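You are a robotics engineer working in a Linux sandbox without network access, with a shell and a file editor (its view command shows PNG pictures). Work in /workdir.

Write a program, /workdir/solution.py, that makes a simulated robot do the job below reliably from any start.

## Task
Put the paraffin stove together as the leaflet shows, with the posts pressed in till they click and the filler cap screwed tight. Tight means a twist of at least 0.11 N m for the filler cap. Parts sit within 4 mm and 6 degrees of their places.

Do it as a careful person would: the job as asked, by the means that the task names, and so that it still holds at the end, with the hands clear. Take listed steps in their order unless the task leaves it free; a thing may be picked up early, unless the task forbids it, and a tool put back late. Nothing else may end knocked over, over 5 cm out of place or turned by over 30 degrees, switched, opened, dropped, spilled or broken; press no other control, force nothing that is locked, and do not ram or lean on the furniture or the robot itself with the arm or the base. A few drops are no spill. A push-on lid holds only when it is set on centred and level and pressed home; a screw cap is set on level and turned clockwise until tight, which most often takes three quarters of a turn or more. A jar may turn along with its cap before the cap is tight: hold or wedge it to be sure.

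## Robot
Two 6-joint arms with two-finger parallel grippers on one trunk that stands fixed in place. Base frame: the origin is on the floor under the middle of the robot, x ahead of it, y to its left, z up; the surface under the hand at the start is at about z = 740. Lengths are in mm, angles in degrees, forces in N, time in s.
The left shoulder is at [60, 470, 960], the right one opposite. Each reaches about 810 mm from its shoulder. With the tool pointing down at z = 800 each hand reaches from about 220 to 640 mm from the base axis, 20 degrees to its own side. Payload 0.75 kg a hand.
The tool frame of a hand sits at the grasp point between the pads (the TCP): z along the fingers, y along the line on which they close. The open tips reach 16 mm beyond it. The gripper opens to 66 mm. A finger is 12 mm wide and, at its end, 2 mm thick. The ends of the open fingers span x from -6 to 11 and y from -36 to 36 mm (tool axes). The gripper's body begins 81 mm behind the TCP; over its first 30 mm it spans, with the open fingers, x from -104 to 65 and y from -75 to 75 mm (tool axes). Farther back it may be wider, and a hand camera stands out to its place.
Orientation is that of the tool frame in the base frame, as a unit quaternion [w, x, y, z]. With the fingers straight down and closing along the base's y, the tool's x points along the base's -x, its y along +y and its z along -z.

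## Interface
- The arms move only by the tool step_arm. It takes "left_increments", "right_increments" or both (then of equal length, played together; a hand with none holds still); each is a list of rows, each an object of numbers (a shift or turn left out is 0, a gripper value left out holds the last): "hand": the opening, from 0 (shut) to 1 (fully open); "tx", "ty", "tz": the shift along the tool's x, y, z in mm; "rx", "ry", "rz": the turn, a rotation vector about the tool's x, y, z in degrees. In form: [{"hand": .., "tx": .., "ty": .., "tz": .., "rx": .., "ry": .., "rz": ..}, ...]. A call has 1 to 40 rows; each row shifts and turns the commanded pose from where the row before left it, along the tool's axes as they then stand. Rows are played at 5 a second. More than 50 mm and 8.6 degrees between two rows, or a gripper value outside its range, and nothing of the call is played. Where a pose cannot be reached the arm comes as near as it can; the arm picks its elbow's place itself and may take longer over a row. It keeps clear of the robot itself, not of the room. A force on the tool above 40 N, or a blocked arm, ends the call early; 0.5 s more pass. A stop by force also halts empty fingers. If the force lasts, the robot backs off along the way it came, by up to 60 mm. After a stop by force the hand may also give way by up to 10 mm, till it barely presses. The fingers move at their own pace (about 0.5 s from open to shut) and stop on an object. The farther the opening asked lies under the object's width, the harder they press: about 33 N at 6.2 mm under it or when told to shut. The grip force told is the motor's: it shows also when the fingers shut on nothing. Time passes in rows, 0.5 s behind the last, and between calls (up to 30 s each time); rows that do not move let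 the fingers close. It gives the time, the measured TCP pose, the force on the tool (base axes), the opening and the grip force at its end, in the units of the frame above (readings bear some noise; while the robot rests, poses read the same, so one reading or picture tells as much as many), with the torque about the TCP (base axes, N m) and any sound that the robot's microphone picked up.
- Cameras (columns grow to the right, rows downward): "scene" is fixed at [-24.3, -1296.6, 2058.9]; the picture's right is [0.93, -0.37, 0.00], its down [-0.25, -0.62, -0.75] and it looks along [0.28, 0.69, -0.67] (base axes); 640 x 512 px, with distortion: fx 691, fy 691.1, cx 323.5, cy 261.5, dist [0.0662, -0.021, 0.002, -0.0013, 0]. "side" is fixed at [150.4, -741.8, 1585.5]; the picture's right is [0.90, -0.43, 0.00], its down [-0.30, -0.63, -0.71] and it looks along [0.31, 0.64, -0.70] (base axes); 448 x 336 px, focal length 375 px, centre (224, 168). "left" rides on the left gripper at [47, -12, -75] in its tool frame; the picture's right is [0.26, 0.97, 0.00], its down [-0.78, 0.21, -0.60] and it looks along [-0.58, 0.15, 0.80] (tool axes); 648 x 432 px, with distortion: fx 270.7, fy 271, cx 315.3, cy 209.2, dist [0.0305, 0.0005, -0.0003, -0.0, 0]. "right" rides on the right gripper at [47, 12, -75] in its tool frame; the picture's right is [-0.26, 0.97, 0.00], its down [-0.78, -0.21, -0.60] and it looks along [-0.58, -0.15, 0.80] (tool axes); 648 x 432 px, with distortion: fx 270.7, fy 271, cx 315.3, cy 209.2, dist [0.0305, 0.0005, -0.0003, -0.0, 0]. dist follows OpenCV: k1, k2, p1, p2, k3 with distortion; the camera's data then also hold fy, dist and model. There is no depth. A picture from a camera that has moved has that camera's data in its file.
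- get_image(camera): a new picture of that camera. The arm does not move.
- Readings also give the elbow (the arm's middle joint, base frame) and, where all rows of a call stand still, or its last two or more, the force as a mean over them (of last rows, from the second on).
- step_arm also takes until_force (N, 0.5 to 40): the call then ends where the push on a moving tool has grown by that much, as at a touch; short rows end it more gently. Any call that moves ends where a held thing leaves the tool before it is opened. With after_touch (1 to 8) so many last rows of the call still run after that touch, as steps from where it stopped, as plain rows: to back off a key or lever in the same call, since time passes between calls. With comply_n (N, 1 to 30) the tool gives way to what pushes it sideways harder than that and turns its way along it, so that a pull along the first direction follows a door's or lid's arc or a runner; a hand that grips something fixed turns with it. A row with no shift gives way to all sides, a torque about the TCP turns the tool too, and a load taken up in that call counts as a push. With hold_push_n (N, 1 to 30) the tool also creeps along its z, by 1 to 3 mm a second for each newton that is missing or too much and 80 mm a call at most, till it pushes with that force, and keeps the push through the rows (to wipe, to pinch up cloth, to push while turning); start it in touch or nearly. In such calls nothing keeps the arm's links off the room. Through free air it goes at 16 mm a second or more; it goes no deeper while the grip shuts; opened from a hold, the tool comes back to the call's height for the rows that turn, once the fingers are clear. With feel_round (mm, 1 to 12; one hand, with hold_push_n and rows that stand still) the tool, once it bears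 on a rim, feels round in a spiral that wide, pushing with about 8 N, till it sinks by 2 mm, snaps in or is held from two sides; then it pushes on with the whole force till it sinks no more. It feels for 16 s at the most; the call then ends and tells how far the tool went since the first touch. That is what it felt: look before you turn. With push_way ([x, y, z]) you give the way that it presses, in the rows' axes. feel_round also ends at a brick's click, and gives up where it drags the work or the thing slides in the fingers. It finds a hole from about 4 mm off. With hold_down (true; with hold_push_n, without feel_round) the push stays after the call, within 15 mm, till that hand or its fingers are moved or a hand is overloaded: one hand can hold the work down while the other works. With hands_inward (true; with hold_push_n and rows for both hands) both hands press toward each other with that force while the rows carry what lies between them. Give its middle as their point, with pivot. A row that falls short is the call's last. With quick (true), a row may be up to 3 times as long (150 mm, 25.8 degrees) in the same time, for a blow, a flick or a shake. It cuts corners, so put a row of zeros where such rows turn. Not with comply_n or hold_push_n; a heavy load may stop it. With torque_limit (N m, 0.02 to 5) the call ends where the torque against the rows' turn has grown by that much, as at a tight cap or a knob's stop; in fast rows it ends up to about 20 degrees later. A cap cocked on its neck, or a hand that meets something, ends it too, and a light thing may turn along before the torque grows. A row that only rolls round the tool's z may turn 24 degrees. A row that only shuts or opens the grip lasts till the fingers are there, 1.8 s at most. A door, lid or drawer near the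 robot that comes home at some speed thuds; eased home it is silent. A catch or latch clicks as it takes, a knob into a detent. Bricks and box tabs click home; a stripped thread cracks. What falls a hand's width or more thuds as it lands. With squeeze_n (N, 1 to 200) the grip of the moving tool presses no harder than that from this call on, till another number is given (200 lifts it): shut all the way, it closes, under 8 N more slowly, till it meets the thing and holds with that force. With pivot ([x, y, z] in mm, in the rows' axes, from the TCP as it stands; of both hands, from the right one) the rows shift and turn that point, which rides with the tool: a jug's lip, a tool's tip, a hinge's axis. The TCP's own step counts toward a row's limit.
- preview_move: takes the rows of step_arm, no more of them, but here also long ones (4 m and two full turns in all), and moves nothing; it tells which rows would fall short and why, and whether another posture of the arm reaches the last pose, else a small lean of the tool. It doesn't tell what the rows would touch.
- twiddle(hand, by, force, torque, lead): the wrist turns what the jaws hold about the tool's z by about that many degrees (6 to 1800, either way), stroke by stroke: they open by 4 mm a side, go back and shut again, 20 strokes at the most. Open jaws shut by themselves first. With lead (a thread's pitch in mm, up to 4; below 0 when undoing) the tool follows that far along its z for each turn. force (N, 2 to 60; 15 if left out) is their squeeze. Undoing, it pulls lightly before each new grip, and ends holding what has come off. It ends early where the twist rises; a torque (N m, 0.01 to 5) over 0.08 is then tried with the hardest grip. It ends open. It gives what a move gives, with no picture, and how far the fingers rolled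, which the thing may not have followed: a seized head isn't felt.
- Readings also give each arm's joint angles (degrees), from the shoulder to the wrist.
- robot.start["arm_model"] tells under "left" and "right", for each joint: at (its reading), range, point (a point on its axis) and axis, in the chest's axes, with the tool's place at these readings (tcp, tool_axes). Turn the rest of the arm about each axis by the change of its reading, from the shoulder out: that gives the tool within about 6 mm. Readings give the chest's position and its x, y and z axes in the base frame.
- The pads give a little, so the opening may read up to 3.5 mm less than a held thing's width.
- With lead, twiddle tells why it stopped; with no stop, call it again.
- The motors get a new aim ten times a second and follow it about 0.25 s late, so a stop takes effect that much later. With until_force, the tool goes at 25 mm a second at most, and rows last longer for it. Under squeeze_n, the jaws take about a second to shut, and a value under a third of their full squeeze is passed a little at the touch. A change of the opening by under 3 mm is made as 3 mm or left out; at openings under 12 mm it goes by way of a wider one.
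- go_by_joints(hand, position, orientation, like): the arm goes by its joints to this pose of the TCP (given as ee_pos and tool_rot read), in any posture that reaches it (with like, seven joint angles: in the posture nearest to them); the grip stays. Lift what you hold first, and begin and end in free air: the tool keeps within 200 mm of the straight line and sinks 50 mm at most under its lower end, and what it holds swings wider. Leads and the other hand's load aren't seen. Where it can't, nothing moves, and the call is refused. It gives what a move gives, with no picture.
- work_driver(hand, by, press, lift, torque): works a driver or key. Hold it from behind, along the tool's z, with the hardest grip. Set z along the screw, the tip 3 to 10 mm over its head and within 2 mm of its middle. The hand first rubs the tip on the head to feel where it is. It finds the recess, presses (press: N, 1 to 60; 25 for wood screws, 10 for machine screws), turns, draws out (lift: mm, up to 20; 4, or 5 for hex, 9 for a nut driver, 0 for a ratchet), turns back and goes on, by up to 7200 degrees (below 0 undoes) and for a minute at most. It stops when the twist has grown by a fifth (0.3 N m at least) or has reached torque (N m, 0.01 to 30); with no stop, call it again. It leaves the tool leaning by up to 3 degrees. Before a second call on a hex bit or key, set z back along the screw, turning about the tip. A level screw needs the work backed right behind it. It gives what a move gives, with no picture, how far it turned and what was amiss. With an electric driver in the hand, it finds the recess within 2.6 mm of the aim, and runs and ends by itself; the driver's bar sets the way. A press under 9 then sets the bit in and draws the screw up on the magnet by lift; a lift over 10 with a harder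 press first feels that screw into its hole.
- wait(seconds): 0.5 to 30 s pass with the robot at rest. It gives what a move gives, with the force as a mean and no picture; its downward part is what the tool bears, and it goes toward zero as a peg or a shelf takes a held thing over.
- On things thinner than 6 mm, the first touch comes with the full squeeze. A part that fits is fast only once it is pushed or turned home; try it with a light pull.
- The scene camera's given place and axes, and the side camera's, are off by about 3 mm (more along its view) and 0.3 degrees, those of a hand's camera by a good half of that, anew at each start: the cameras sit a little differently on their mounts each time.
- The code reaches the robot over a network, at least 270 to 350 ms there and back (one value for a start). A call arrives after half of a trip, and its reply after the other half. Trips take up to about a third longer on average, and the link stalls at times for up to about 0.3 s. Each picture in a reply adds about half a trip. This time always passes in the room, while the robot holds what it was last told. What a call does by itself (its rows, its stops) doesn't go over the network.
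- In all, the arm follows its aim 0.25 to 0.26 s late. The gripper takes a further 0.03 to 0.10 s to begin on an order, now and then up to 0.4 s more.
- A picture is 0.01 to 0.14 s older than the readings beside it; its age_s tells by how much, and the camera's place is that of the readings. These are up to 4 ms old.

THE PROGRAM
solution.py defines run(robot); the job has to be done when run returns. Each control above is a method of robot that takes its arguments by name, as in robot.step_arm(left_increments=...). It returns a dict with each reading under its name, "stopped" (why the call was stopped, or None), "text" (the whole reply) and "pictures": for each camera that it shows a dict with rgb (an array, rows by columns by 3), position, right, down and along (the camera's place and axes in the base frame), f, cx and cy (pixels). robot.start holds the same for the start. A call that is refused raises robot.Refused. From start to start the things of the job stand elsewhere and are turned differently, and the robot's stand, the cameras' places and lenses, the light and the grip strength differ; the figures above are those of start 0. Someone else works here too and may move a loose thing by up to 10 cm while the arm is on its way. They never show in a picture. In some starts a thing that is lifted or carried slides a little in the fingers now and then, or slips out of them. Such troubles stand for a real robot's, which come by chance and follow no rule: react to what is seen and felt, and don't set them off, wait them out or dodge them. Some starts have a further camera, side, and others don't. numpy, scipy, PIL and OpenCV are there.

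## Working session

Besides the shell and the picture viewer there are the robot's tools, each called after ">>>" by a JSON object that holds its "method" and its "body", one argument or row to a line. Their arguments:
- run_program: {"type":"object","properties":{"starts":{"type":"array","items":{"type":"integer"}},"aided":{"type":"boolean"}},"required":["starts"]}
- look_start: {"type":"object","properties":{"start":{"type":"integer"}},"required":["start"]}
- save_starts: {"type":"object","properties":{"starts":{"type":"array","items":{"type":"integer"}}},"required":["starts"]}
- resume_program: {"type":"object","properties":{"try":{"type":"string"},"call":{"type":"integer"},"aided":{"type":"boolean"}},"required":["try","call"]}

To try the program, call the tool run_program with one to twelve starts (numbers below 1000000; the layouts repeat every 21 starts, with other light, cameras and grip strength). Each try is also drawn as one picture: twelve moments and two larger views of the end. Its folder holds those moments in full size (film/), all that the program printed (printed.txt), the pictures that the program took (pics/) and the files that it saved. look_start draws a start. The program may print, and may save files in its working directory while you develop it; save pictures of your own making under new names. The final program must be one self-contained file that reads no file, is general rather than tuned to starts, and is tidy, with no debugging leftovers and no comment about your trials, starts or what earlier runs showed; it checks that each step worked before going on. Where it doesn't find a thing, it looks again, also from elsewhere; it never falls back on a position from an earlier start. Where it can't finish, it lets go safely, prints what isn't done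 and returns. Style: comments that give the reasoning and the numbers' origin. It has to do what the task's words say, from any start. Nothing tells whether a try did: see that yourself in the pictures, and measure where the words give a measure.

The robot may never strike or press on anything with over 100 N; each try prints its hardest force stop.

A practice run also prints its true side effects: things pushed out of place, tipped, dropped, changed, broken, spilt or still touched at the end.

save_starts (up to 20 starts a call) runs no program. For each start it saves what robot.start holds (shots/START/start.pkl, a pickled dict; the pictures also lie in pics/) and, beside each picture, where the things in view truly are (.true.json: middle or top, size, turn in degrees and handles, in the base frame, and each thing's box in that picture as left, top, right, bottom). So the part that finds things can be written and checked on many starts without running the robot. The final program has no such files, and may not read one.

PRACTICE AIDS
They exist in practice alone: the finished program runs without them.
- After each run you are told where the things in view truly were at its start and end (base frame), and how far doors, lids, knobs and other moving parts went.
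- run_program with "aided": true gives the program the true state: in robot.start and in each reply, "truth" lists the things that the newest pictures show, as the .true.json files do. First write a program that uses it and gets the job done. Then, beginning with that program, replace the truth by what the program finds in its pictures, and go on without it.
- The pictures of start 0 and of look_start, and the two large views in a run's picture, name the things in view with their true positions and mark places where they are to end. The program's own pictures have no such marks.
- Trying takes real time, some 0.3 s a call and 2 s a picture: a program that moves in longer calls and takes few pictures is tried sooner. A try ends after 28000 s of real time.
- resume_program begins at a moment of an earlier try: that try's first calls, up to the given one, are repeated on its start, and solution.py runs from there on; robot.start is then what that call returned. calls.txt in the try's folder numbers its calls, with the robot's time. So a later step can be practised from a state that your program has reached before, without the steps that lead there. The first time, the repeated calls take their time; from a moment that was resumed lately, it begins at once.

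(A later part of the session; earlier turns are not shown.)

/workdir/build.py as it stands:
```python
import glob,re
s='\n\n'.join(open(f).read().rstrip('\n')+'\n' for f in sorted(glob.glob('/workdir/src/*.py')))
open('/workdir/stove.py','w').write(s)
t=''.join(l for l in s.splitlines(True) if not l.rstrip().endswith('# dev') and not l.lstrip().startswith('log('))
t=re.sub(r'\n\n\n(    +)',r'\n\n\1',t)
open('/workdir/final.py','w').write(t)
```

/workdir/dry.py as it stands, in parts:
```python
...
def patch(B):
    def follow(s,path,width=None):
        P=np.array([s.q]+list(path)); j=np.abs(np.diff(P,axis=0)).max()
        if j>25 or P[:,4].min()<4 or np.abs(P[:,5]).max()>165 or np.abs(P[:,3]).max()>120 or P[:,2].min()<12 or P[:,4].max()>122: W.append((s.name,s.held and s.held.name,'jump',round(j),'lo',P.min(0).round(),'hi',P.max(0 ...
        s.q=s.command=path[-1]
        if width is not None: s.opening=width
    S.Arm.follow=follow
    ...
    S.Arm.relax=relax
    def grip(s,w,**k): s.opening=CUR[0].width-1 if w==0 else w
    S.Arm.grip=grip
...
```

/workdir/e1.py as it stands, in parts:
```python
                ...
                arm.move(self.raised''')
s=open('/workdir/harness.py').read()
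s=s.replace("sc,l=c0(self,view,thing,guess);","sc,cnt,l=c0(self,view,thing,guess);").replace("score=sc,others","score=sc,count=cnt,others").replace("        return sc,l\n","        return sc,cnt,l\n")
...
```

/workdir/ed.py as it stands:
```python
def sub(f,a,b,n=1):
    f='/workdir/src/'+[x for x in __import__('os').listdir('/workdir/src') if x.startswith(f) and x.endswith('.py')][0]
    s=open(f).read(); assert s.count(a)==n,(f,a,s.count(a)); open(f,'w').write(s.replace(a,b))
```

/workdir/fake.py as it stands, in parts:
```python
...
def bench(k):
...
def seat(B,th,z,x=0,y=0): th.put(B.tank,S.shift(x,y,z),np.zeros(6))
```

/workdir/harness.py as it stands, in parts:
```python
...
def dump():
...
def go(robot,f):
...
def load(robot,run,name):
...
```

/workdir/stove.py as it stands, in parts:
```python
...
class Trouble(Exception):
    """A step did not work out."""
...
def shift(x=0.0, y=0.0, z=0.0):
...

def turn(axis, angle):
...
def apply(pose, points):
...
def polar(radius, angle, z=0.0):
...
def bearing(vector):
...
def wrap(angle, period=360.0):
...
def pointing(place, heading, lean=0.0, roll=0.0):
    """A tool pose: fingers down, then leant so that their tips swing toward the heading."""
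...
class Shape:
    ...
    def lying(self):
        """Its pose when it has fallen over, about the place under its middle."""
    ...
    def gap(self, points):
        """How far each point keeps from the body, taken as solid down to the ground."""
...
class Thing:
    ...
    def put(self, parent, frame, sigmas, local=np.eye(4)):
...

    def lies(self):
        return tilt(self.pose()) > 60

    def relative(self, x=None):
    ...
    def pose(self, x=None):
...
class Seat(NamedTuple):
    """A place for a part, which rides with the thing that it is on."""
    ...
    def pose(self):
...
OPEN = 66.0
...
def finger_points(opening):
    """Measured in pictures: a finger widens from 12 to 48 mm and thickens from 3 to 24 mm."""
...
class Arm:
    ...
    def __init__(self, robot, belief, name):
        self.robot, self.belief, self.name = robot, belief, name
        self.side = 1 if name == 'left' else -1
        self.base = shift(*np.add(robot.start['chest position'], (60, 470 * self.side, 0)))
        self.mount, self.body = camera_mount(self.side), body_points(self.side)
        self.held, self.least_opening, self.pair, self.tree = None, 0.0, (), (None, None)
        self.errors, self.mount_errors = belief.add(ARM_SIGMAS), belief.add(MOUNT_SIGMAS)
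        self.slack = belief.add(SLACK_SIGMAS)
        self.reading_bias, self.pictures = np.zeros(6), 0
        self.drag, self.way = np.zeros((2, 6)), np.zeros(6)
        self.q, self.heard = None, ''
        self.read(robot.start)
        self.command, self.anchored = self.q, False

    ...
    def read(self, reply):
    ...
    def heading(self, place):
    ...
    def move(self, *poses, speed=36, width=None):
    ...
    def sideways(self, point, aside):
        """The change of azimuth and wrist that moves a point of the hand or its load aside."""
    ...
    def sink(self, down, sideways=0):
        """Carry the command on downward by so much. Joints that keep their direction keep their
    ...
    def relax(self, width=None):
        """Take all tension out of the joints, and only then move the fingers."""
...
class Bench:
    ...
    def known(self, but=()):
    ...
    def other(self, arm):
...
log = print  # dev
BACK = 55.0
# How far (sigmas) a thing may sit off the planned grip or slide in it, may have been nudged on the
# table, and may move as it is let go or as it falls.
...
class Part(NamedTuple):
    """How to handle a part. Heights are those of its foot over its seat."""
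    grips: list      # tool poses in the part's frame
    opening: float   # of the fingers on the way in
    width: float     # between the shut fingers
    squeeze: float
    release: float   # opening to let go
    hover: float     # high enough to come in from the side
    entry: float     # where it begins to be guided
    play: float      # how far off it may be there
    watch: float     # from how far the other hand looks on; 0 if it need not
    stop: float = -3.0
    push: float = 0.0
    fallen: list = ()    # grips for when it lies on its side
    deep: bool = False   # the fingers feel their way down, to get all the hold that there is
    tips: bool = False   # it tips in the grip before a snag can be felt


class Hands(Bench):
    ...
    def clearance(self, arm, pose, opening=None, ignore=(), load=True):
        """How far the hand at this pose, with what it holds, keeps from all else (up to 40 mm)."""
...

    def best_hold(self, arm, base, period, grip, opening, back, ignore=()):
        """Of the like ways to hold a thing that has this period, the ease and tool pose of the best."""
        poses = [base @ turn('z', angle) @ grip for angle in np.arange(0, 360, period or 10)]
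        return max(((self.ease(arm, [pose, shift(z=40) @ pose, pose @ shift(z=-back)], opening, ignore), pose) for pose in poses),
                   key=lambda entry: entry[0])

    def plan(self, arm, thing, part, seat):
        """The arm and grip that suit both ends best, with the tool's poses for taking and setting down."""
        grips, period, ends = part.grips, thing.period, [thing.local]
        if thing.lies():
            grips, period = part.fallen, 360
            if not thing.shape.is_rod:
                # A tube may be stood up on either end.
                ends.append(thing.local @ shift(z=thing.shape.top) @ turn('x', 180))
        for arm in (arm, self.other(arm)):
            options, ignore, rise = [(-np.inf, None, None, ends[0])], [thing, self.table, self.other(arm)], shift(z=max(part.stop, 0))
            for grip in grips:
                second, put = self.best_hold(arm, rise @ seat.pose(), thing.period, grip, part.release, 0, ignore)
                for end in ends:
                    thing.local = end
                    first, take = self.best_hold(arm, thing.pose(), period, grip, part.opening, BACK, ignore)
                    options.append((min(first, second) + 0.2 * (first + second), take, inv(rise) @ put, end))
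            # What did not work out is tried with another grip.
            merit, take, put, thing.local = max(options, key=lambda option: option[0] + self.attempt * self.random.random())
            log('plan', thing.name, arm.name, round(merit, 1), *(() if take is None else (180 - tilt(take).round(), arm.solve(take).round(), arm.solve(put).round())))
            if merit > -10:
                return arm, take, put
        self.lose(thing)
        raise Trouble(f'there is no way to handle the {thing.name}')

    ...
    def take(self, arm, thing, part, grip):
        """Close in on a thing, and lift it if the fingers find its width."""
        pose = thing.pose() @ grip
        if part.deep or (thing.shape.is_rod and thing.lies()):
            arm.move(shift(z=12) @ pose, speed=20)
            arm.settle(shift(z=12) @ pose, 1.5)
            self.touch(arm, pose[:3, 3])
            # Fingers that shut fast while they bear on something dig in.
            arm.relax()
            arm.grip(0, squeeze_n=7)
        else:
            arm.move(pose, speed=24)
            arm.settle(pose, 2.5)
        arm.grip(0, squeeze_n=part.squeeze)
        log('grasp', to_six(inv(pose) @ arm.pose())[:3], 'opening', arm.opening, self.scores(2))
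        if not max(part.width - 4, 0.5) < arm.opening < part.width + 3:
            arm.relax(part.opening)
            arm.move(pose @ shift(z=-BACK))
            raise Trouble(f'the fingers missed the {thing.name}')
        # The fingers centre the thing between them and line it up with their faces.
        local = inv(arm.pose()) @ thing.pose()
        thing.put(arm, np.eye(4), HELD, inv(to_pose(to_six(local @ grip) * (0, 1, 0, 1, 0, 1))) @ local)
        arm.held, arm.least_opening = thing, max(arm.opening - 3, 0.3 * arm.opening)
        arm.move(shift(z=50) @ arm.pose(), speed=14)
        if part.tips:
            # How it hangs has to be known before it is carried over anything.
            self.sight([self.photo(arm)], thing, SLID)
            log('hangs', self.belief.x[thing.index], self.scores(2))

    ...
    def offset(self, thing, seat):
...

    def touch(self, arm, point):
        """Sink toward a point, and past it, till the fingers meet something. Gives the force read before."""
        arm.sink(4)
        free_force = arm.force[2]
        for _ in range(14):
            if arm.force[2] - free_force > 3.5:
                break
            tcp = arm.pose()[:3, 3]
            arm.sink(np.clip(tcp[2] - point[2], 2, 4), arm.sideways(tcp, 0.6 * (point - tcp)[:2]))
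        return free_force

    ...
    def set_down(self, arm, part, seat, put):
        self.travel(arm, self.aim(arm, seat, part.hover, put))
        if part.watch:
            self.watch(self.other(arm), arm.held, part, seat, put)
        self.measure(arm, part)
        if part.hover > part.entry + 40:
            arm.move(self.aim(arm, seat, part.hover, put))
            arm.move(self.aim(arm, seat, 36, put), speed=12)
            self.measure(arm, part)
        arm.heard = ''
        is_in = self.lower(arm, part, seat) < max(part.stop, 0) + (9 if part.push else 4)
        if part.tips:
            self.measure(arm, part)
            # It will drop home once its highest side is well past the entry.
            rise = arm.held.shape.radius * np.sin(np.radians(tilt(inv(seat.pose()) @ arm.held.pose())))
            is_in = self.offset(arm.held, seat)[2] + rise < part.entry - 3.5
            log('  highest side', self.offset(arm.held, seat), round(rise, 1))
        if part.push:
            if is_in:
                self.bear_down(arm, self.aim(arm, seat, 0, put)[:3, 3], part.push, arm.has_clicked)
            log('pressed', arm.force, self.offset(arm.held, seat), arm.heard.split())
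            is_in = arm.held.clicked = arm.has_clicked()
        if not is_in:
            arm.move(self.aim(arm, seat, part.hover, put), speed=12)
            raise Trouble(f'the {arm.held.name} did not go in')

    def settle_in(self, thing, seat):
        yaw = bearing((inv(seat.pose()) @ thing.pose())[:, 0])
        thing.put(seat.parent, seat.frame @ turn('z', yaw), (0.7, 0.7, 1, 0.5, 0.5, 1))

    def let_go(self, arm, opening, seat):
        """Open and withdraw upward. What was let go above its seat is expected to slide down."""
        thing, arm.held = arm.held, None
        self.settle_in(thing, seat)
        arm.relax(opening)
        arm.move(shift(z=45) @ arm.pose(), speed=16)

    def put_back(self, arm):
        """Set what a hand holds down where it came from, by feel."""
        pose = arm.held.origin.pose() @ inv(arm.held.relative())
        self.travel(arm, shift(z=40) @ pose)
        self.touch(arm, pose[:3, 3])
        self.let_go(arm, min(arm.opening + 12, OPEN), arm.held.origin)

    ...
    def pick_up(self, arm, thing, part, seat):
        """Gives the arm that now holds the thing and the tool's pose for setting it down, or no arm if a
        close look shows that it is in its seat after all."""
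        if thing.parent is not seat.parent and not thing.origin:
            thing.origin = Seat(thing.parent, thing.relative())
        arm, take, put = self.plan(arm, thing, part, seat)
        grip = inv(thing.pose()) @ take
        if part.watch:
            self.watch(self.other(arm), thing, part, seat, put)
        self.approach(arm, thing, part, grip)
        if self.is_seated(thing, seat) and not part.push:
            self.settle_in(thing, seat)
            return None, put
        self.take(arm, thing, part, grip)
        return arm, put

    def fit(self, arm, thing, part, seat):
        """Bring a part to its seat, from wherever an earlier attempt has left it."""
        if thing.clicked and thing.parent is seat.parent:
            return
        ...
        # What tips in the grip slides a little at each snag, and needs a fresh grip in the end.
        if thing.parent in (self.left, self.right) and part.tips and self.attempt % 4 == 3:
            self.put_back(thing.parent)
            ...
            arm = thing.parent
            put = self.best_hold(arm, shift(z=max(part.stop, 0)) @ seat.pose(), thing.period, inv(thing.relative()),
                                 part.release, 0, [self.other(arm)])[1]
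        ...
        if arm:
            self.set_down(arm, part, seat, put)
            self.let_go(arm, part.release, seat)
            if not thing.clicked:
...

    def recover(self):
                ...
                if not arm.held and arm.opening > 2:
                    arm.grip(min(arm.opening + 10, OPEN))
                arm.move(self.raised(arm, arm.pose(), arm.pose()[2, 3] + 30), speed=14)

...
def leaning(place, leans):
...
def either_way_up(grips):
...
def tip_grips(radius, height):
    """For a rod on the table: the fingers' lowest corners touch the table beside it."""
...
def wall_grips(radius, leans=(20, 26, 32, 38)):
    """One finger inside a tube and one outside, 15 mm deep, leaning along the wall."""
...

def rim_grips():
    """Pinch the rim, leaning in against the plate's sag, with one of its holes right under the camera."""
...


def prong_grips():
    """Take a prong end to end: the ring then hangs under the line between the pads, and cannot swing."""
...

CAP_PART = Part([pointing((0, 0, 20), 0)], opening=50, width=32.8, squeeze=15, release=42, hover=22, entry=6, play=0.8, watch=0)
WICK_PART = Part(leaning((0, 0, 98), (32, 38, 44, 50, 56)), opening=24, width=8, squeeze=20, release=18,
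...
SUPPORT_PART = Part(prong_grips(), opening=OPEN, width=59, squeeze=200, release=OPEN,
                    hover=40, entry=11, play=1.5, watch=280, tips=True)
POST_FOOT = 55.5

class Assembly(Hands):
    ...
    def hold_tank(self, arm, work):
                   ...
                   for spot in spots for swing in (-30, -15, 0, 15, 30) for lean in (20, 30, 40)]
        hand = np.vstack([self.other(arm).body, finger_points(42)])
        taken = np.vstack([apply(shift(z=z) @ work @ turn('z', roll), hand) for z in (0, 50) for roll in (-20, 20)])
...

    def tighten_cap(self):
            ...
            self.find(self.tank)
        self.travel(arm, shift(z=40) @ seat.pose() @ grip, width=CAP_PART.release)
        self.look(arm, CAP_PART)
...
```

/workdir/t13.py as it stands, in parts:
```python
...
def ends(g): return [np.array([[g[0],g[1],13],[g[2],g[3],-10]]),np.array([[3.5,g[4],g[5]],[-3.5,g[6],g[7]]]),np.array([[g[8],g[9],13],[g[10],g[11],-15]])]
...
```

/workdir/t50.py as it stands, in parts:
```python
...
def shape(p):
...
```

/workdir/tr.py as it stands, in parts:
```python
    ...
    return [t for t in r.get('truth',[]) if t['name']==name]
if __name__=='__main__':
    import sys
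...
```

```bash
cd /workdir && cp -r src src_046 && python3 - <<'E'
from ed import sub
sub('g','''    def best_hold(self, arm, base, period, grip, opening, back, ignore=()):
        """Of the like ways to hold a thing that has this period, the ease and tool pose of the best."""
        poses = [base @ turn('z', angle) @ grip for angle in np.arange(0, 360, period or 10)]
''','''    def best_hold(self, arm, base, angles, grip, opening, back, ignore=()):
        """Of a grip turned by these angles about a thing's axis, the ease and tool pose of the best."""
        poses = [base @ turn('z', angle) @ grip for angle in angles]
''')
sub('g','''        grips, period, ends = part.grips, thing.period, [thing.local]
        if thing.lies():
            grips, period = part.fallen, 360
            if not thing.shape.is_rod:
                # A tube may be stood up on either end.
                ends.append(thing.local @ shift(z=thing.shape.top) @ turn('x', 180))
''','''        grips, angles, ends = part.grips, thing.like_turns(), [thing.local]
        if thing.lies():
            grips, angles = part.fallen, [0]
            if not thing.shape.is_rod:
                # A tube rolls till it meets something, which the hand has to lean away from. It may be
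                # stood up on either end.
                angles = [0, -12, 12, -24, 24]
                ends.append(thing.local @ shift(z=thing.shape.top) @ turn('x', 180))
''')
sub('g','rise @ seat.pose(), thing.period, grip','rise @ seat.pose(), thing.like_turns(), grip')
sub('g','thing.pose(), period, grip','thing.pose(), angles, grip')
sub('g','@ seat.pose(), thing.period, inv(thing.relative())','@ seat.pose(), thing.like_turns(), inv(thing.relative())')
sub('c','''    def lies(self):''','''    def like_turns(self):
        return np.arange(0, 360, self.period or 10)

    def lies(self):''')
sub('g','max(part.width - 4, 0.5)','max(part.width - 4.5, 0.5)')
sub('g','max(arm.opening - 3, 0.3 * arm.opening)','max(arm.opening - 4.5, 0.3 * arm.opening)')
sub('g','''    tips: bool = False   # it tips in the grip before a snag can be felt
''','''    tips: bool = False   # it tips in the grip before a snag can be felt
    loose: bool = False  # its seat does not centre it
''')
sub('g','''    def touch(self, arm, point):''','''    def centre(self, arm, seat):
        for _ in range(6):
            off = self.offset(arm.held, seat)
            log('  centre', off, arm.force)
            if norm(off[:2]) < 0.7:
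                return
            arm.sink(0, arm.sideways(arm.held.pose()[:3, 3], seat.pose()[:2, :2] @ off[:2] * -0.6))

    def touch(self, arm, point):''')
sub('g','''            raise Trouble(f'the {arm.held.name} did not go in')
''','''            raise Trouble(f'the {arm.held.name} did not go in')
        if part.loose:
            self.centre(arm, seat)
''')
sub('h','''hover=40, entry=11, play=1.5, watch=280, tips=True)''','''hover=40, entry=11, play=1.5, watch=280, stop=0.5, tips=True, loose=True)''')
sub('h','CAP_PART = Part([pointing((0, 0, 20), 0)], opening=50, width=32.8, squeeze=15, release=42, hover=22, entry=6, play=0.8, watch=0)',
 '''CAP_PART = Part(leaning((0, 0, 20), (0, 8, 16)), opening=50, width=32.8, squeeze=15, release=42,
                hover=22, entry=6, play=0.8, watch=0)''')
E
python3 build.py; cat fake.py; cat > t71.py <<'E'
# lying tubes that have rolled against something: is there a plan?
from fake import *
import sys,pickle
M=[]
S.log=lambda *a:M.append(a) if a[0]=='plan' else None
def cases(name,n=2):
    rng=np.random.default_rng(5); out=[]
    for k in range(21):
        B=bench(k); th=getattr(B,name)
        for m in ('narrow','wide','jacket'):
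            if m==name: break
            seat(B,getattr(B,m),92)
        o=th.pose()[:3,3]; r=th.shape.radius; got=0
        while got<n:
            p=S.shift(*(o+S.polar(rng.uniform(0,70),rng.uniform(0,360))))@S.turn('z',rng.uniform(0,360))
            def room(p):
                P=S.apply(p,[(x,r*np.sin(a),r-r*np.cos(a)) for x in np.linspace(-40,40,9) for a in np.radians(np.arange(-90,91,15))])
                return min(t.shape.gap(S.apply(S.inv(t.pose()),P)).min() for t in B.known([th]))
            if room(p)<0: continue
            for d in range(int(rng.uniform(20,130))):
                if room(p@S.shift(y=2))<0: break
                p=p@S.shift(y=2)
            if not 250<p[0,3]<660 or p[1,3]<-450: continue
            out.append((k,p,room(p)<3)); got+=1
    return out
def setup(name,k,p):
    B=bench(k); th=getattr(B,name)
    for m in ('narrow','wide','jacket'):
        if m==name: break
        seat(B,getattr(B,m),92)
    th.put(B.table,S.inv(B.table.pose())@p,np.zeros(6),th.shape.lying()); return B,th
def test(name,part,C):
    res=[]
    for k,p,touch in C:
        B,th=setup(name,k,p); M.clear()
        try: B.plan(B.right,th,part,S.Seat(B.tank,S.shift(z=92)))
        except S.Trouble: pass
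        m=max(M,key=lambda a:a[3]); res.append(m[3])
        if m[3]<-2: print('   ',k,p[:2,3],'axis',round(S.wrap(S.bearing(p[:,0])-B.right.heading(p[:3,3]),180)),'touch' if touch else '',m[2:],flush=True)
    print(name,len(res),'<-10:',sum(r<-10 for r in res),'<-2:',sum(r<-2 for r in res),'median',np.median(res),flush=True)
if __name__=='__main__':
    C={n:cases(n) for n in('narrow','wide')}
    C['narrow']+=[(17,S.shift(342,-206,740)@S.turn('z',25),True),(19,S.shift(503,-130,740)@S.turn('z',23),True)]
    pickle.dump(C,open('v/cases.pkl','wb'))
    test('narrow',S.NARROW_PART,C['narrow'])
E
time python3 t71.py
```

```text
import pickle,json,glob,numpy as np,stove as S
np.set_printoptions(precision=1,suppress=True,linewidth=200)
def truth(k):
    T={}
    for f in sorted(glob.glob(f'/workdir/shots/{k}/pics/*.true.json')):
        for t in json.load(open(f))['things']: T[(t['name'],tuple(t['centre']))]=t
    return list(T.values())
def bench(k):
    class R: start=pickle.load(open(f'/workdir/shots/{k}/start.pkl','rb')); fits=[]
    B=S.Assembly(R); T={t['name']:t for t in truth(k)}
    for th,n,dy in ((B.tank,'stove tank',90),(B.cap,'filler cap',0),(B.plate,'drip plate',90),(B.wicks,'wick block',90),(B.posts,'post block',90),(B.narrow,'narrow sleeve',0),(B.wide,'wide sleeve',0),(B.jacket,'heat jacket',0),(B.spreader,'flame spreader',0),(B.support,'pot support',90)):
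        if n in T: t=T[n]; th.put(B.table,S.shift(*t['centre'][:2])@S.turn('z',t['yaw']+dy),np.zeros(6))
    A=truth(k); w=[t for t in A if t['name']=='wick']; p=[t for t in A if t['name']=='post']
    if len(w)==8: B.wicks.put(B.table,S.shift(*np.mean([t['centre'][:2] for t in w],0))@S.turn('z',w[0]['yaw']+90),np.zeros(6))
    if p: B.posts.put(B.table,S.shift(*p[0]['centre'][:2])@S.turn('z',p[0]['yaw']+90),np.zeros(6))
    for a in (B.left,B.right): a.q=a.solve(B.home(a))
    return B
def seat(B,th,z,x=0,y=0): th.put(B.tank,S.shift(x,y,z),np.zeros(6))
    1 [ 470.4 -143.7] axis -75 touch ('right', np.float64(-10.3), np.float64(36.0), array([ 52.,  51.,  88., -61.,  32., -35.]), array([ 60.,  54.,  64., -79.,  39., 102.]))
    2 [ 437.  -106.1] axis -87 touch ('right', np.float64(-13.4), np.float64(56.0), array([ 66.,  66.,  66., -63.,  69., -23.]), array([47., 57., 45.,  4., 39., -6.]))
    3 [376.2 -22.1] axis 55 touch ('left', np.float64(-8.5), np.float64(30.0), array([-58.,  52.,  82.,  17.,  17.,  -1.]), array([-56.,  53.,  66.,  80.,  42.,  76.]))
    4 [ 468.3 -152.8] axis 70 touch ('right', np.float64(-5.1), np.float64(36.0), array([ 54.,  61.,  65., -43.,  61., 156.]), array([ 57.,  52.,  68., -86.,  30., -77.]))
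    7 [ 416.7 -239.3] axis 8 touch ('right', np.float64(-8.1), np.float64(36.0), array([ 17.,  39., 115.,  79.,  32., -89.]), array([ 56.,  57.,  59., -79.,  29., -86.]))
    8 [ 464.1 -116.3] axis 84 touch ('right', np.float64(-9.0), np.float64(36.0), array([ 56.,  59.,  70., -47.,  51., -32.]), array([ 55.,  58.,  57., -77.,  28.,  91.]))
    14 [316.1 -86.7] axis -54 touch ('right', np.float64(-2.1), np.float64(28.0), array([  46.,   65.,   53.,   19.,   83., -142.]), array([38., 54., 65., 84., 28., 80.]))
    16 [ 465.  -119.6] axis 89 touch ('right', np.float64(-9.2), np.float64(36.0), array([ 56.,  57.,  74., -50.,  46., -33.]), array([ 55.,  57.,  59., -78.,  28.,  93.]))
    18 [ 427.1 -112.4] axis -68 touch ('right', np.float64(-9.1), np.float64(45.0), array([ 63.,  55.,  85., -65.,  49., -39.]), array([50., 50., 63., -8., 21., 10.]))
    19 [ 479.2 -128.7] axis 88 touch ('right', np.float64(-7.8), np.float64(36.0), array([ 54.,  58.,  72., -49.,  47., -34.]), array([ 41.,  55.,  62.,  81.,  32., -98.]))
    19 [ 503. -130.] axis -15 touch ('right', np.float64(-6.9), np.float64(30.0), array([ 46.,  51.,  83., -44.,  30.,  56.]), array([41., 55., 62., 81., 32., 82.]))
narrow 44 <-10: 2 <-2: 11 median 9.2
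real	0m21.054s
user	0m21.051s
sys	0m0.116s
```

```bash
cd /workdir && cat > t72.py <<'E'
from t71 import *
C=pickle.load(open('v/cases.pkl','rb'))['narrow']
P=S.NARROW_PART; E=S.either_way_up; L=S.leaning
def wall(r,z,leans): return [g for side in (-1,1) for g in L((0,side*r,z),leans)]
V={'now':P,'shallow':P._replace(fallen=E(g@S.shift(z=-6) for g in L((0,0,73),(38,46,54,62)))),
 'wall':P._replace(fallen=E(wall(28,86,(30,38,46,54))),opening=20,release=12)}
for k,p,touch in C:
    out=[]
    for n,part in V.items():
        B,th=setup('narrow',k,p); M.clear()
        try: arm,take,put=B.plan(B.right,th,part,S.Seat(B.tank,S.shift(z=92))); c=B.clearance(arm,take,part.opening,[th,B.table,B.other(arm)])
        except S.Trouble: c=-99
        m=max(M,key=lambda a:a[3]); out.append(f'{n} {m[3]:.0f}/{c:.0f}')
        if n=='now' and m[3]>0: break
    else:
        B,th=setup('narrow',k,p); arm=B.right; best=(-99,0)
        for z in (10,40,70):
            for lean in (60,75,90,105,120):
                for g in E([S.pointing((0,0,z),0,lean)@S.shift(z=-6)]):
                    best=max(best,(round(B.best_hold(arm,th.pose(),[0,-12,12,-24,24],g,66,55,[th,B.table,B.other(arm)])[0]),z,lean))
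        print(k,p[:2,3],*out,'relocate',best,flush=True)
E
time python3 t72.py
```

```text
1 [ 470.4 -143.7] now -10/-99 shallow -10/-6 wall 13/14 relocate (6, 40, 90)
2 [ 437.  -106.1] now -13/-99 shallow -10/-99 wall 12/12 relocate (5, 70, 90)Traceback (most recent call last):
  File "/workdir/t72.py", line 20, in <module>
    best=max(best,(round(B.best_hold(arm,th.pose(),[0,-12,12,-24,24],g,66,55,[th,B.table,B.other(arm)])[0]),z,lean))
                   ~~~~~^^^^^^^^^^^^^^^^^^^^^^^^^^^^^^^^^^^^^^^^^^^^^^^^^^^^^^^^^^^^^^^^^^^^^^^^^^^^^^^^^^^
OverflowError: cannot convert float infinity to integer

real	0m8.066s
user	0m8.075s
sys	0m0.072s
```

```bash
cd /workdir && sed -i 's/(round(B.best_hold(arm,th.pose(),\[0,-12,12,-24,24\],g,66,55,\[th,B.table,B.other(arm)\])\[0\]),z,lean)/(float(np.round(B.best_hold(arm,th.pose(),[0,-12,12,-24,24],g,66,55,[th,B.table,B.other(arm)])[0])),z,lean)/' t72.py && time python3 t72.py
```

```text
1 [ 470.4 -143.7] now -10/-99 shallow -10/-6 wall 13/14 relocate (6.0, 40, 90)
2 [ 437.  -106.1] now -13/-99 shallow -10/-99 wall 12/12 relocate (5.0, 70, 90)
3 [376.2 -22.1] now -8/-5 shallow -8/-4 wall 12/12 relocate (-4.0, 10, 90)
4 [ 468.3 -152.8] now -5/-1 shallow -3/-1 wall 6/7 relocate (10.0, 40, 105)
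7 [ 416.7 -239.3] now -8/-3 shallow -6/-3 wall -14/-99 relocate (12.0, 40, 105)
8 [ 464.1 -116.3] now -9/-6 shallow -8/-5 wall 12/14 relocate (10.0, 70, 105)
14 [316.1 -86.7] now -2/2 shallow 4/7 wall -2/3 relocate (11.0, 70, 105)
16 [ 465.  -119.6] now -9/-6 shallow -8/-6 wall 13/14 relocate (10.0, 70, 105)
18 [ 427.1 -112.4] now -9/-6 shallow -5/-2 wall 11/18 relocate (-6.0, 10, 75)
19 [ 479.2 -128.7] now -8/-5 shallow -7/-5 wall 6/6 relocate (10.0, 40, 105)
19 [ 503. -130.] now -7/-4 shallow -2/1 wall 10/16 relocate (-4.0, 10, 120)
real	0m30.431s
user	0m30.446s
sys	0m0.091s
```

```bash
cd /workdir && python3 - <<'E'
from ed import sub
sub('g','''    release: float   # opening to let go
''','')
sub('g','''    fallen: list = ()    # grips for when it lies on its side
''','''    fallen: list = ()    # other ways (changes to these fields) to hold it when it lies on its side
''')
sub('g','''BACK = 55.0
''','''# The hand comes in from so far behind a grip, and opens by so much to let go.
BACK, RELEASE = 55.0, 10.0
''')
sub('g','''        """The arm and grip that suit both ends best, with the tool's poses for taking and setting down."""
        grips, angles, ends = part.grips, thing.like_turns(), [thing.local]
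        if thing.lies():
            grips, angles = part.fallen, [0]
''','''        """The arm and way to hold that suit both ends best, with the tool's poses for taking and setting down."""
        ways, angles, ends = [part], thing.like_turns(), [thing.local]
        if thing.lies():
            ways, angles = [part._replace(**changes) for changes in part.fallen], [0]
''')
sub('g','''            options, ignore, rise = [(-np.inf, None, None, ends[0])], [thing, self.table, self.other(arm)], shift(z=max(part.stop, 0))
            for grip in grips:
                second, put = self.best_hold(arm, rise @ seat.pose(), thing.like_turns(), grip, part.release, 0, ignore)
                for end in ends:
                    thing.local = end
                    first, take = self.best_hold(arm, thing.pose(), angles, grip, part.opening, BACK, ignore)
                    options.append((min(first, second) + 0.2 * (first + second), take, inv(rise) @ put, end))
            # What did not work out is tried with another grip.
            merit, take, put, thing.local = max(options, key=lambda option: option[0] + self.attempt * self.random.random())
''','''            options = []
            for way, grip in ((way, grip) for way in ways for grip in way.grips):
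                second, put = self.best_put(arm, thing, way, seat, grip)
                for thing.local in ends:
                    first, take = self.best_hold(arm, thing.pose(), angles, grip, way.opening, BACK, thing)
                    options.append((min(first, second) + 0.2 * (first + second), way, take, put, thing.local))
            # What did not work out is tried with another grip.
            merit, way, take, put, thing.local = max(options, default=(-np.inf, part, None, None, thing.local),
                                                     key=lambda option: option[0] + self.attempt * self.random.random())
''')
sub('g','''                return arm, take, put
        self.lose''','''                return arm, way, take, put
        self.lose''')
sub('g','''    def best_hold(self, arm, base, angles, grip, opening, back, ignore=()):
        """Of a grip turned by these angles about a thing's axis, the ease and tool pose of the best."""
        poses = [base @ turn('z', angle) @ grip for angle in angles]
        return max(((self.ease(arm, [pose, shift(z=40) @ pose, pose @ shift(z=-back)], opening, ignore), pose) for pose in poses),
                   key=lambda entry: entry[0])
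''','''    def best_hold(self, arm, base, angles, grip, opening, back, thing):
        """Of a grip turned by these angles about a thing's axis, the ease and tool pose of the best."""
        poses, ignore = [base @ turn('z', angle) @ grip for angle in angles], [thing, self.table, self.other(arm)]
        return max(((self.ease(arm, [pose, shift(z=40) @ pose, pose @ shift(z=-back)], opening, ignore), pose) for pose in poses),
                   key=lambda entry: entry[0])

    def best_put(self, arm, thing, part, seat, grip):
        rise = shift(z=max(part.stop, 0))
        ease, pose = self.best_hold(arm, rise @ seat.pose(), thing.like_turns(), grip, min(part.width + RELEASE, OPEN), 0, thing)
        return ease, inv(rise) @ pose
''')
sub('g','''        arm.held, arm.least_opening = thing, max(''','''        arm.held, arm.part, arm.least_opening = thing, part, max(''')
sub('d','''        self.held, self.least_opening, self.pair, self.tree = None, 0.0, (), (None, None)''','''        self.held, self.part, self.least_opening = None, None, 0.0
        self.pair, self.tree = (), (None, None)''')
sub('g','''    def let_go(self, arm, opening, seat):''','''    def let_go(self, arm, seat):''')
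sub('g','''        arm.relax(opening)
        arm.move(shift(z=45)''','''        arm.relax(max(arm.opening, arm.part.width) + RELEASE)
        arm.move(shift(z=45)''')
sub('g','self.let_go(arm, min(arm.opening + 12, OPEN), arm.held.origin)','self.let_go(arm, arm.held.origin)')
sub('g','arm, take, put = self.plan(arm, thing, part, seat)','arm, part, take, put = self.plan(arm, thing, part, seat)')
sub('g','''        if thing.parent in (self.left, self.right) and part.tips and self.attempt % 4 == 3:''','''        if thing.parent in (self.left, self.right) and thing.parent.part.tips and self.attempt % 4 == 3:''')
sub('g','''            put = self.best_hold(arm, shift(z=max(part.stop, 0)) @ seat.pose(), thing.like_turns(), inv(thing.relative()),
                                 part.release, 0, [self.other(arm)])[1]
''','''            put = self.best_put(arm, thing, arm.part, seat, inv(thing.relative()))[1]
''')
sub('g','''            self.set_down(arm, part, seat, put)
            self.let_go(arm, part.release, seat)''','''            self.set_down(arm, arm.part, seat, put)
            self.let_go(arm, seat)''')
sub('g','arm.grip(min(arm.opening + 10, OPEN))','arm.grip(arm.opening + RELEASE)')
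s=open('src/h_steps.py').read()
a=s.index('CAP_PART = '); b=s.index('POST_FOOT = ')
s=s[:a]+'''CAP_PART = Part(leaning((0, 0, 20), (0, 8, 16)), opening=50, width=32.8, squeeze=15, hover=22, entry=6, play=0.8, watch=0)
WICK_PART = Part(leaning((0, 0, 98), (32, 38, 44, 50, 56)), opening=24, width=8, squeeze=20,
                 hover=112, entry=95, play=0.9, watch=220, stop=34, fallen=[dict(grips=tip_grips(4, 88))])
NARROW_PART = Part(leaning((0, 0, 70), (26, 32, 38, 44)), opening=OPEN, width=57, squeeze=20,
                   hover=48, entry=6, play=1.5, watch=230,
                   fallen=[dict(grips=either_way_up(grip @ shift(z=-5) for grip in leaning((0, 0, 72), (38, 46, 54, 62)))),
                           dict(grips=fallen_wall_grips(28), opening=22, width=4.5, squeeze=30, tips=True)])
WIDE_PART = Part(wall_grips(47), opening=22, width=2.5, squeeze=30, hover=100, entry=9, play=1.0, watch=230,
                 fallen=[dict(grips=fallen_wall_grips(47))], tips=True)
JACKET_PART = WIDE_PART._replace(grips=wall_grips(65), entry=7, play=1.2, fallen=[dict(grips=fallen_wall_grips(65))])
SPREADER_PART = Part(leaning((-4, 0, 28.5), (28, 34, 40)), opening=34, width=14, squeeze=20,
                     hover=24, entry=6, play=1.2, watch=230)
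POST_PART = Part(leaning((0, 0, 114), (26, 32, 38, 44, 50)), opening=26, width=10, squeeze=40,
                 hover=40, entry=18, play=0.8, watch=230, stop=-8, push=30, fallen=[dict(grips=tip_grips(5, 108))])
PLATE_PART = Part(rim_grips(), opening=15, width=3, squeeze=200,
                  hover=60, entry=14, play=1.2, watch=310, stop=4, deep=True, tips=True)
SUPPORT_PART = Part(prong_grips(), opening=OPEN, width=59, squeeze=200,
                    hover=40, entry=11, play=1.5, watch=280, stop=0.5, tips=True, loose=True)
CAP_OPENING = CAP_PART.width + RELEASE
'''+s[b:]
s=s.replace('CAP_PART.release','CAP_OPENING').replace('finger_points(42)','finger_points(CAP_OPENING)')
s=s.replace('''def rim_grips():''','''def fallen_wall_grips(radius):
    return either_way_up(wall_grips(radius, (30, 38, 46, 54)))


def rim_grips():''')
open('src/h_steps.py','w').write(s)
s=open('harness.py').read()
s=s.replace("    return B\ndef resume","    for a in (B.left,B.right):\n        if not hasattr(a,'part'): a.part=None\n    return B\ndef resume")
open('harness.py','w').write(s)
E
python3 build.py; grep -n 'release' stove.py
sed -i 's/def grip(s,w,\*\*k): s.opening=CUR\[0\].width-1 if w==0 else w/def grip(s,w,**k): s.opening=CUR[0].width-1 if w==0 else min(w,66)/; s/if width is not None: s.opening=width/if width is not None: s.opening=min(width,66)/' dry.py
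(python3 dry.py 0 > v/d0.txt 2>&1 &) ; python3 dry.py 1 > v/d1.txt 2>&1; sleep 20; cat v/d0.txt v/d1.txt | sed 's/np.float64//g' | cut -c1-170
```

```text
0  ok {'heat jack': ((1.4), 'r'), 'post': ((-0.4), 'l')}
2  ok {'wide slee': ((2.8), 'r'), 'heat jack': ((1.1), 'r'), 'post': ((-4.7), 'l')}
4  ok {'heat jack': ((2.3), 'r'), 'post': ((-1.1), 'l')}
6  ok {'heat jack': ((2.3), 'r'), 'post': ((2.8), 'l')}
8  ok {'wide slee': ((1.7), 'r'), 'heat jack': ((-0.1), 'r'), 'post': ((-2.7), 'l')}
       right wide sleeve jump 8 lo [ -5.  40.  12.   0.  58. -97.] hi [44. 64. 68. 43. 83. -0.]
       right wide sleeve jump 0 lo [44. 64. 12.  0. 67. -0.] hi [44. 64. 12.  0. 67. -0.]
       right wide sleeve jump 4 lo [44. 60. 12.  0. 51. -0.] hi [44. 64. 31.  0. 67. -0.]
10  ok {'wide slee': ((2.4), 'r'), 'heat jack': ((0.9), 'r'), 'post': ((-1.2), 'l')}
12  ok {'heat jack': ((1.6), 'r'), 'post': ((-0.8), 'l')}
14  ok {'heat jack': ((1.6), 'r'), 'post': ((-6.4), 'l')}
16  ok {'wide slee': ((2.0), 'r'), 'heat jack': ((0.3), 'r'), 'post': ((-2.9), 'l')}
18  ok {'heat jack': ((2.3), 'r'), 'post': ((0.4), 'l')}
1  ok {'heat jack': ((2.6), 'r'), 'post': ((-1.0), 'l')}
3  ok {'wide slee': ((2.8), 'r'), 'heat jack': ((0.9), 'r'), 'post': ((-3.1), 'l')}
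5  ok {'heat jack': ((2.1), 'r'), 'post': ((-0.2), 'l')}
7  ok {'wide slee': ((2.3), 'r'), 'heat jack': ((0.6), 'r'), 'post': ((-1.5), 'l')}
9  ok {'heat jack': ((2.7), 'r'), 'post': ((0.7), 'l')}
11  ok {'wide slee': ((2.2), 'r'), 'heat jack': ((0.4), 'r'), 'post': ((-3.8), 'l')}
13  ok {'wide slee': ((2.6), 'r'), 'heat jack': ((0.9), 'r'), 'post': ((-0.9), 'l')}
15  ok {'heat jack': ((1.5), 'r'), 'post': ((-4.3), 'l')}
17  ok {'heat jack': ((2.4), 'r')}
19  ok {'heat jack': ((1.4), 'r'), 'post': ((-1.0), 'l')}
```

```bash
cd /workdir && ls && wc -l src/*.py && cat solution.py && cat harness.py
```

```text
__pycache__
build.py
dev.py
dry.py
e1.py
e2.py
e3.py
ed.py
fake.py
final.py
harness.py
kin.py
ld.py
lg.py
lib_true.py
mont.py
off.py
ov.py
pics
plot.py
rep.sh
runs
shots
solution.py
src
src_037
src_043
src_044
src_045
src_046
start0
stove.py
t1.py
t10.py
t11.py
t12.py
t13.py
t14.py
t15.py
t16.py
t17.py
t18.py
t19.py
t2.py
t20.py
t21.py
t22.py
t23.py
t24.py
t25.py
t26.py
t27.py
t28.py
t29.py
t3.py
t30.py
t31.py
t32.py
t33.py
t34.py
t35.py
t36.py
t37.py
t38.py
t39.py
t4.py
t40.py
t41.py
t42.py
t43.py
t44.py
t45.py
t5.py
t50.py
t51.py
t52.py
t53.py
t6.py
t60.py
t61.py
t62.py
t63.py
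t64.py
t65.py
t66.py
t67.py
t68.py
t69.py
t7.py
t70.py
t71.py
t72.py
t8.py
t9.py
tr.py
v
vis0.py
whole_wrapper.py
  168 src/a_geo.py
   56 src/b_parts.py
   90 src/c_belief.py
  282 src/d_arm.py
  277 src/e_vision.py
  225 src/f_bench.py
  521 src/g_hands.py
  189 src/h_steps.py
 1808 total
import sys; sys.path.insert(0,'/workdir')
import harness
def run(robot): harness.go(robot,harness.whole)
# dev only: logs calls and fits
import pickle,time,os,traceback,numpy as np
import stove as S
np.set_printoptions(precision=2,suppress=True,linewidth=200)
class Proxy:
    def __init__(s,robot):
        s._r=robot; s.start=robot.start; s.Refused=robot.Refused; s.log=[('start',{},s.strip(robot.start))]; s.npic=0; s.fits=[]; s.t=0; s.truth=robot.start.get('truth')
    def strip(s,r):
        r=dict(r)
        if r.get('pictures'): r['pictures']={k:{a:b for a,b in v.items() if a!='rgb'} for k,v in r['pictures'].items()}
        return r
    def __getattr__(s,n):
        f=getattr(s._r,n)
        def call(**kw):
            r=f(**kw); s.log.append((n,kw,s.strip(r))); s.t=r.get('t',s.t)
            if n=='get_image': s.npic+=1; s.truth=r.get('truth',s.truth)
            extra=[l for l in r['text'].split('\n') if l and not any(l.startswith(k) for k in ('t:','left_','right_','chest','left joints','right joints'))] if n!='get_image' else []
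            if r.get('stopped') or extra: print(f'  [{len(s.log)-1}] !!',n,r['stopped'],extra)
            return r
        return call
def hook(px):
    m0=S.match; ph0=S.Bench.photo
    def photo(self,arm):
        LAST[:]=[self]; v=ph0(self,arm); v.n=px.npic; v.call=len(px.log)-1; return v
    S.Bench.photo=photo
    c0=S.Bench.compare
    def compare(self,view,thing,guess=None):
        sc,cnt,l=c0(self,view,thing,guess); C=S.inv(view.pose())
        px.fits.append(dict(n=view.n,call=view.call,arm=view.arm.name,name=thing.name,shape=thing.shape,pose=C@thing.pose(),prior=l[1],change=l[2],info=l[3],score=sc,count=cnt,others=[(o.shape,C@o.pose()) for o in self.known([thing])],free=np.packbits(view.free>0),cam=view.pose(),guess=guess))
        return sc,cnt,l
    S.Bench.compare=compare
LAST=[]
def dump():
    if LAST: save(LAST[-1],'end')
def go(robot,f):
    import sys,io
    px=Proxy(robot); hook(px); t=time.time(); out=sys.stdout; sys.stdout=buf=io.StringIO()
    try: f(px)
    except S.Trouble as e: print('TROUBLE',e); dump()
    except Exception: traceback.print_exc(file=buf); dump()
    finally:
        pickle.dump(dict(log=px.log,fits=px.fits),open('log.pkl','wb')); print('real %.0fs cpu %.0fs calls %d'%(time.time()-t,time.process_time(),len(px.log)))
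        sys.stdout=out; open('dev.txt','w').write(buf.getvalue())
        print('\n'.join([l[:90] for l in buf.getvalue().splitlines() if l.startswith(('Trying','TROUBLE','>> ','Traceback'))][-5:]))

class P(pickle.Pickler):
    def persistent_id(s,o): return 'robot' if isinstance(o,Proxy) else None
def save(B,name):
    B.calls=getattr(B,'calls0',0)+len(B.robot.log)-1
    with open(f'state_{name}.pkl','wb') as f: P(f).dump(B)
    print(f'== saved {name} at call {B.calls} t={B.robot.t}')
def load(robot,run,name):
    import glob
    class U(pickle.Unpickler):
        def persistent_load(s,i): return robot
    B=U(open(sorted(glob.glob(f'/workdir/runs/{run}*'))[0]+f'/state_{name}.pkl','rb')).load(); B.calls0=B.calls
    if not hasattr(B,'attempt'): B.attempt=0; B.random=np.random.default_rng(0)
    for t in B.things+[B.table]:
        for k,v in (('marks',[]),('origin',None),('clicked',False)):
            if not hasattr(t,k): setattr(t,k,v)
        if t.shape: t.shape.is_rod=t.shape.top>10*t.shape.radius
    for a in (B.left,B.right):
        if not hasattr(a,'part'): a.part=None
    return B
def resume(robot,run,name):
    B=load(robot,run,name); L,R=B.left,B.right
    if not hasattr(B.tank,'lost'):
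        for t in B.things+[B.table]: t.lost=t.parent is None and t is not B.table
        B.wicks.period=B.posts.period=180
        L.pair=R.pair=L,R
        for a in (L,R): a.read(robot.start); a.anchored=False; a.least_opening=0
    return B
def whole(robot,B=None,first=0,last=99):
    B=B or S.Assembly(robot)
    for t in B.things:
        pass
    for k,(name,step) in enumerate(B.steps()):
        if k<first or k>last: continue
        step(); save(B,'s%d'%k)
    B.persist(B.finish)

def inject(B,names,rng,span=(0.1,0.6)):
    """the named parts are let slip once each, somewhere on the first carry"""
    todo=set(names); t0=S.Hands.travel
    def travel(s,arm,goal,width=None,first=True):
        if arm.held and arm.held.name in todo:
            todo.discard(arm.held.name); f0=arm.follow
            def follow(path,width=None):
                del arm.follow
                k=max(2,int(len(path)*rng.uniform(*span))); path=path[:k+3]; o=arm.opening
                cmds=[q-arm.lag(q,0) for q in path]
                print('>> DROP',arm.held.name,'row',k,'at',(arm.pose(q=path[min(k,len(path)-1)])@arm.held.relative())[:3,3])
                arm.send(cmds+[cmds[-1]]*3,[None]*(len(cmds)-3)+[min(o+8,66),None,None,None,0])
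                raise S.Trouble('not dropped?')
            arm.follow=follow
        return t0(s,arm,goal,width,first)
    S.Hands.travel=travel
```

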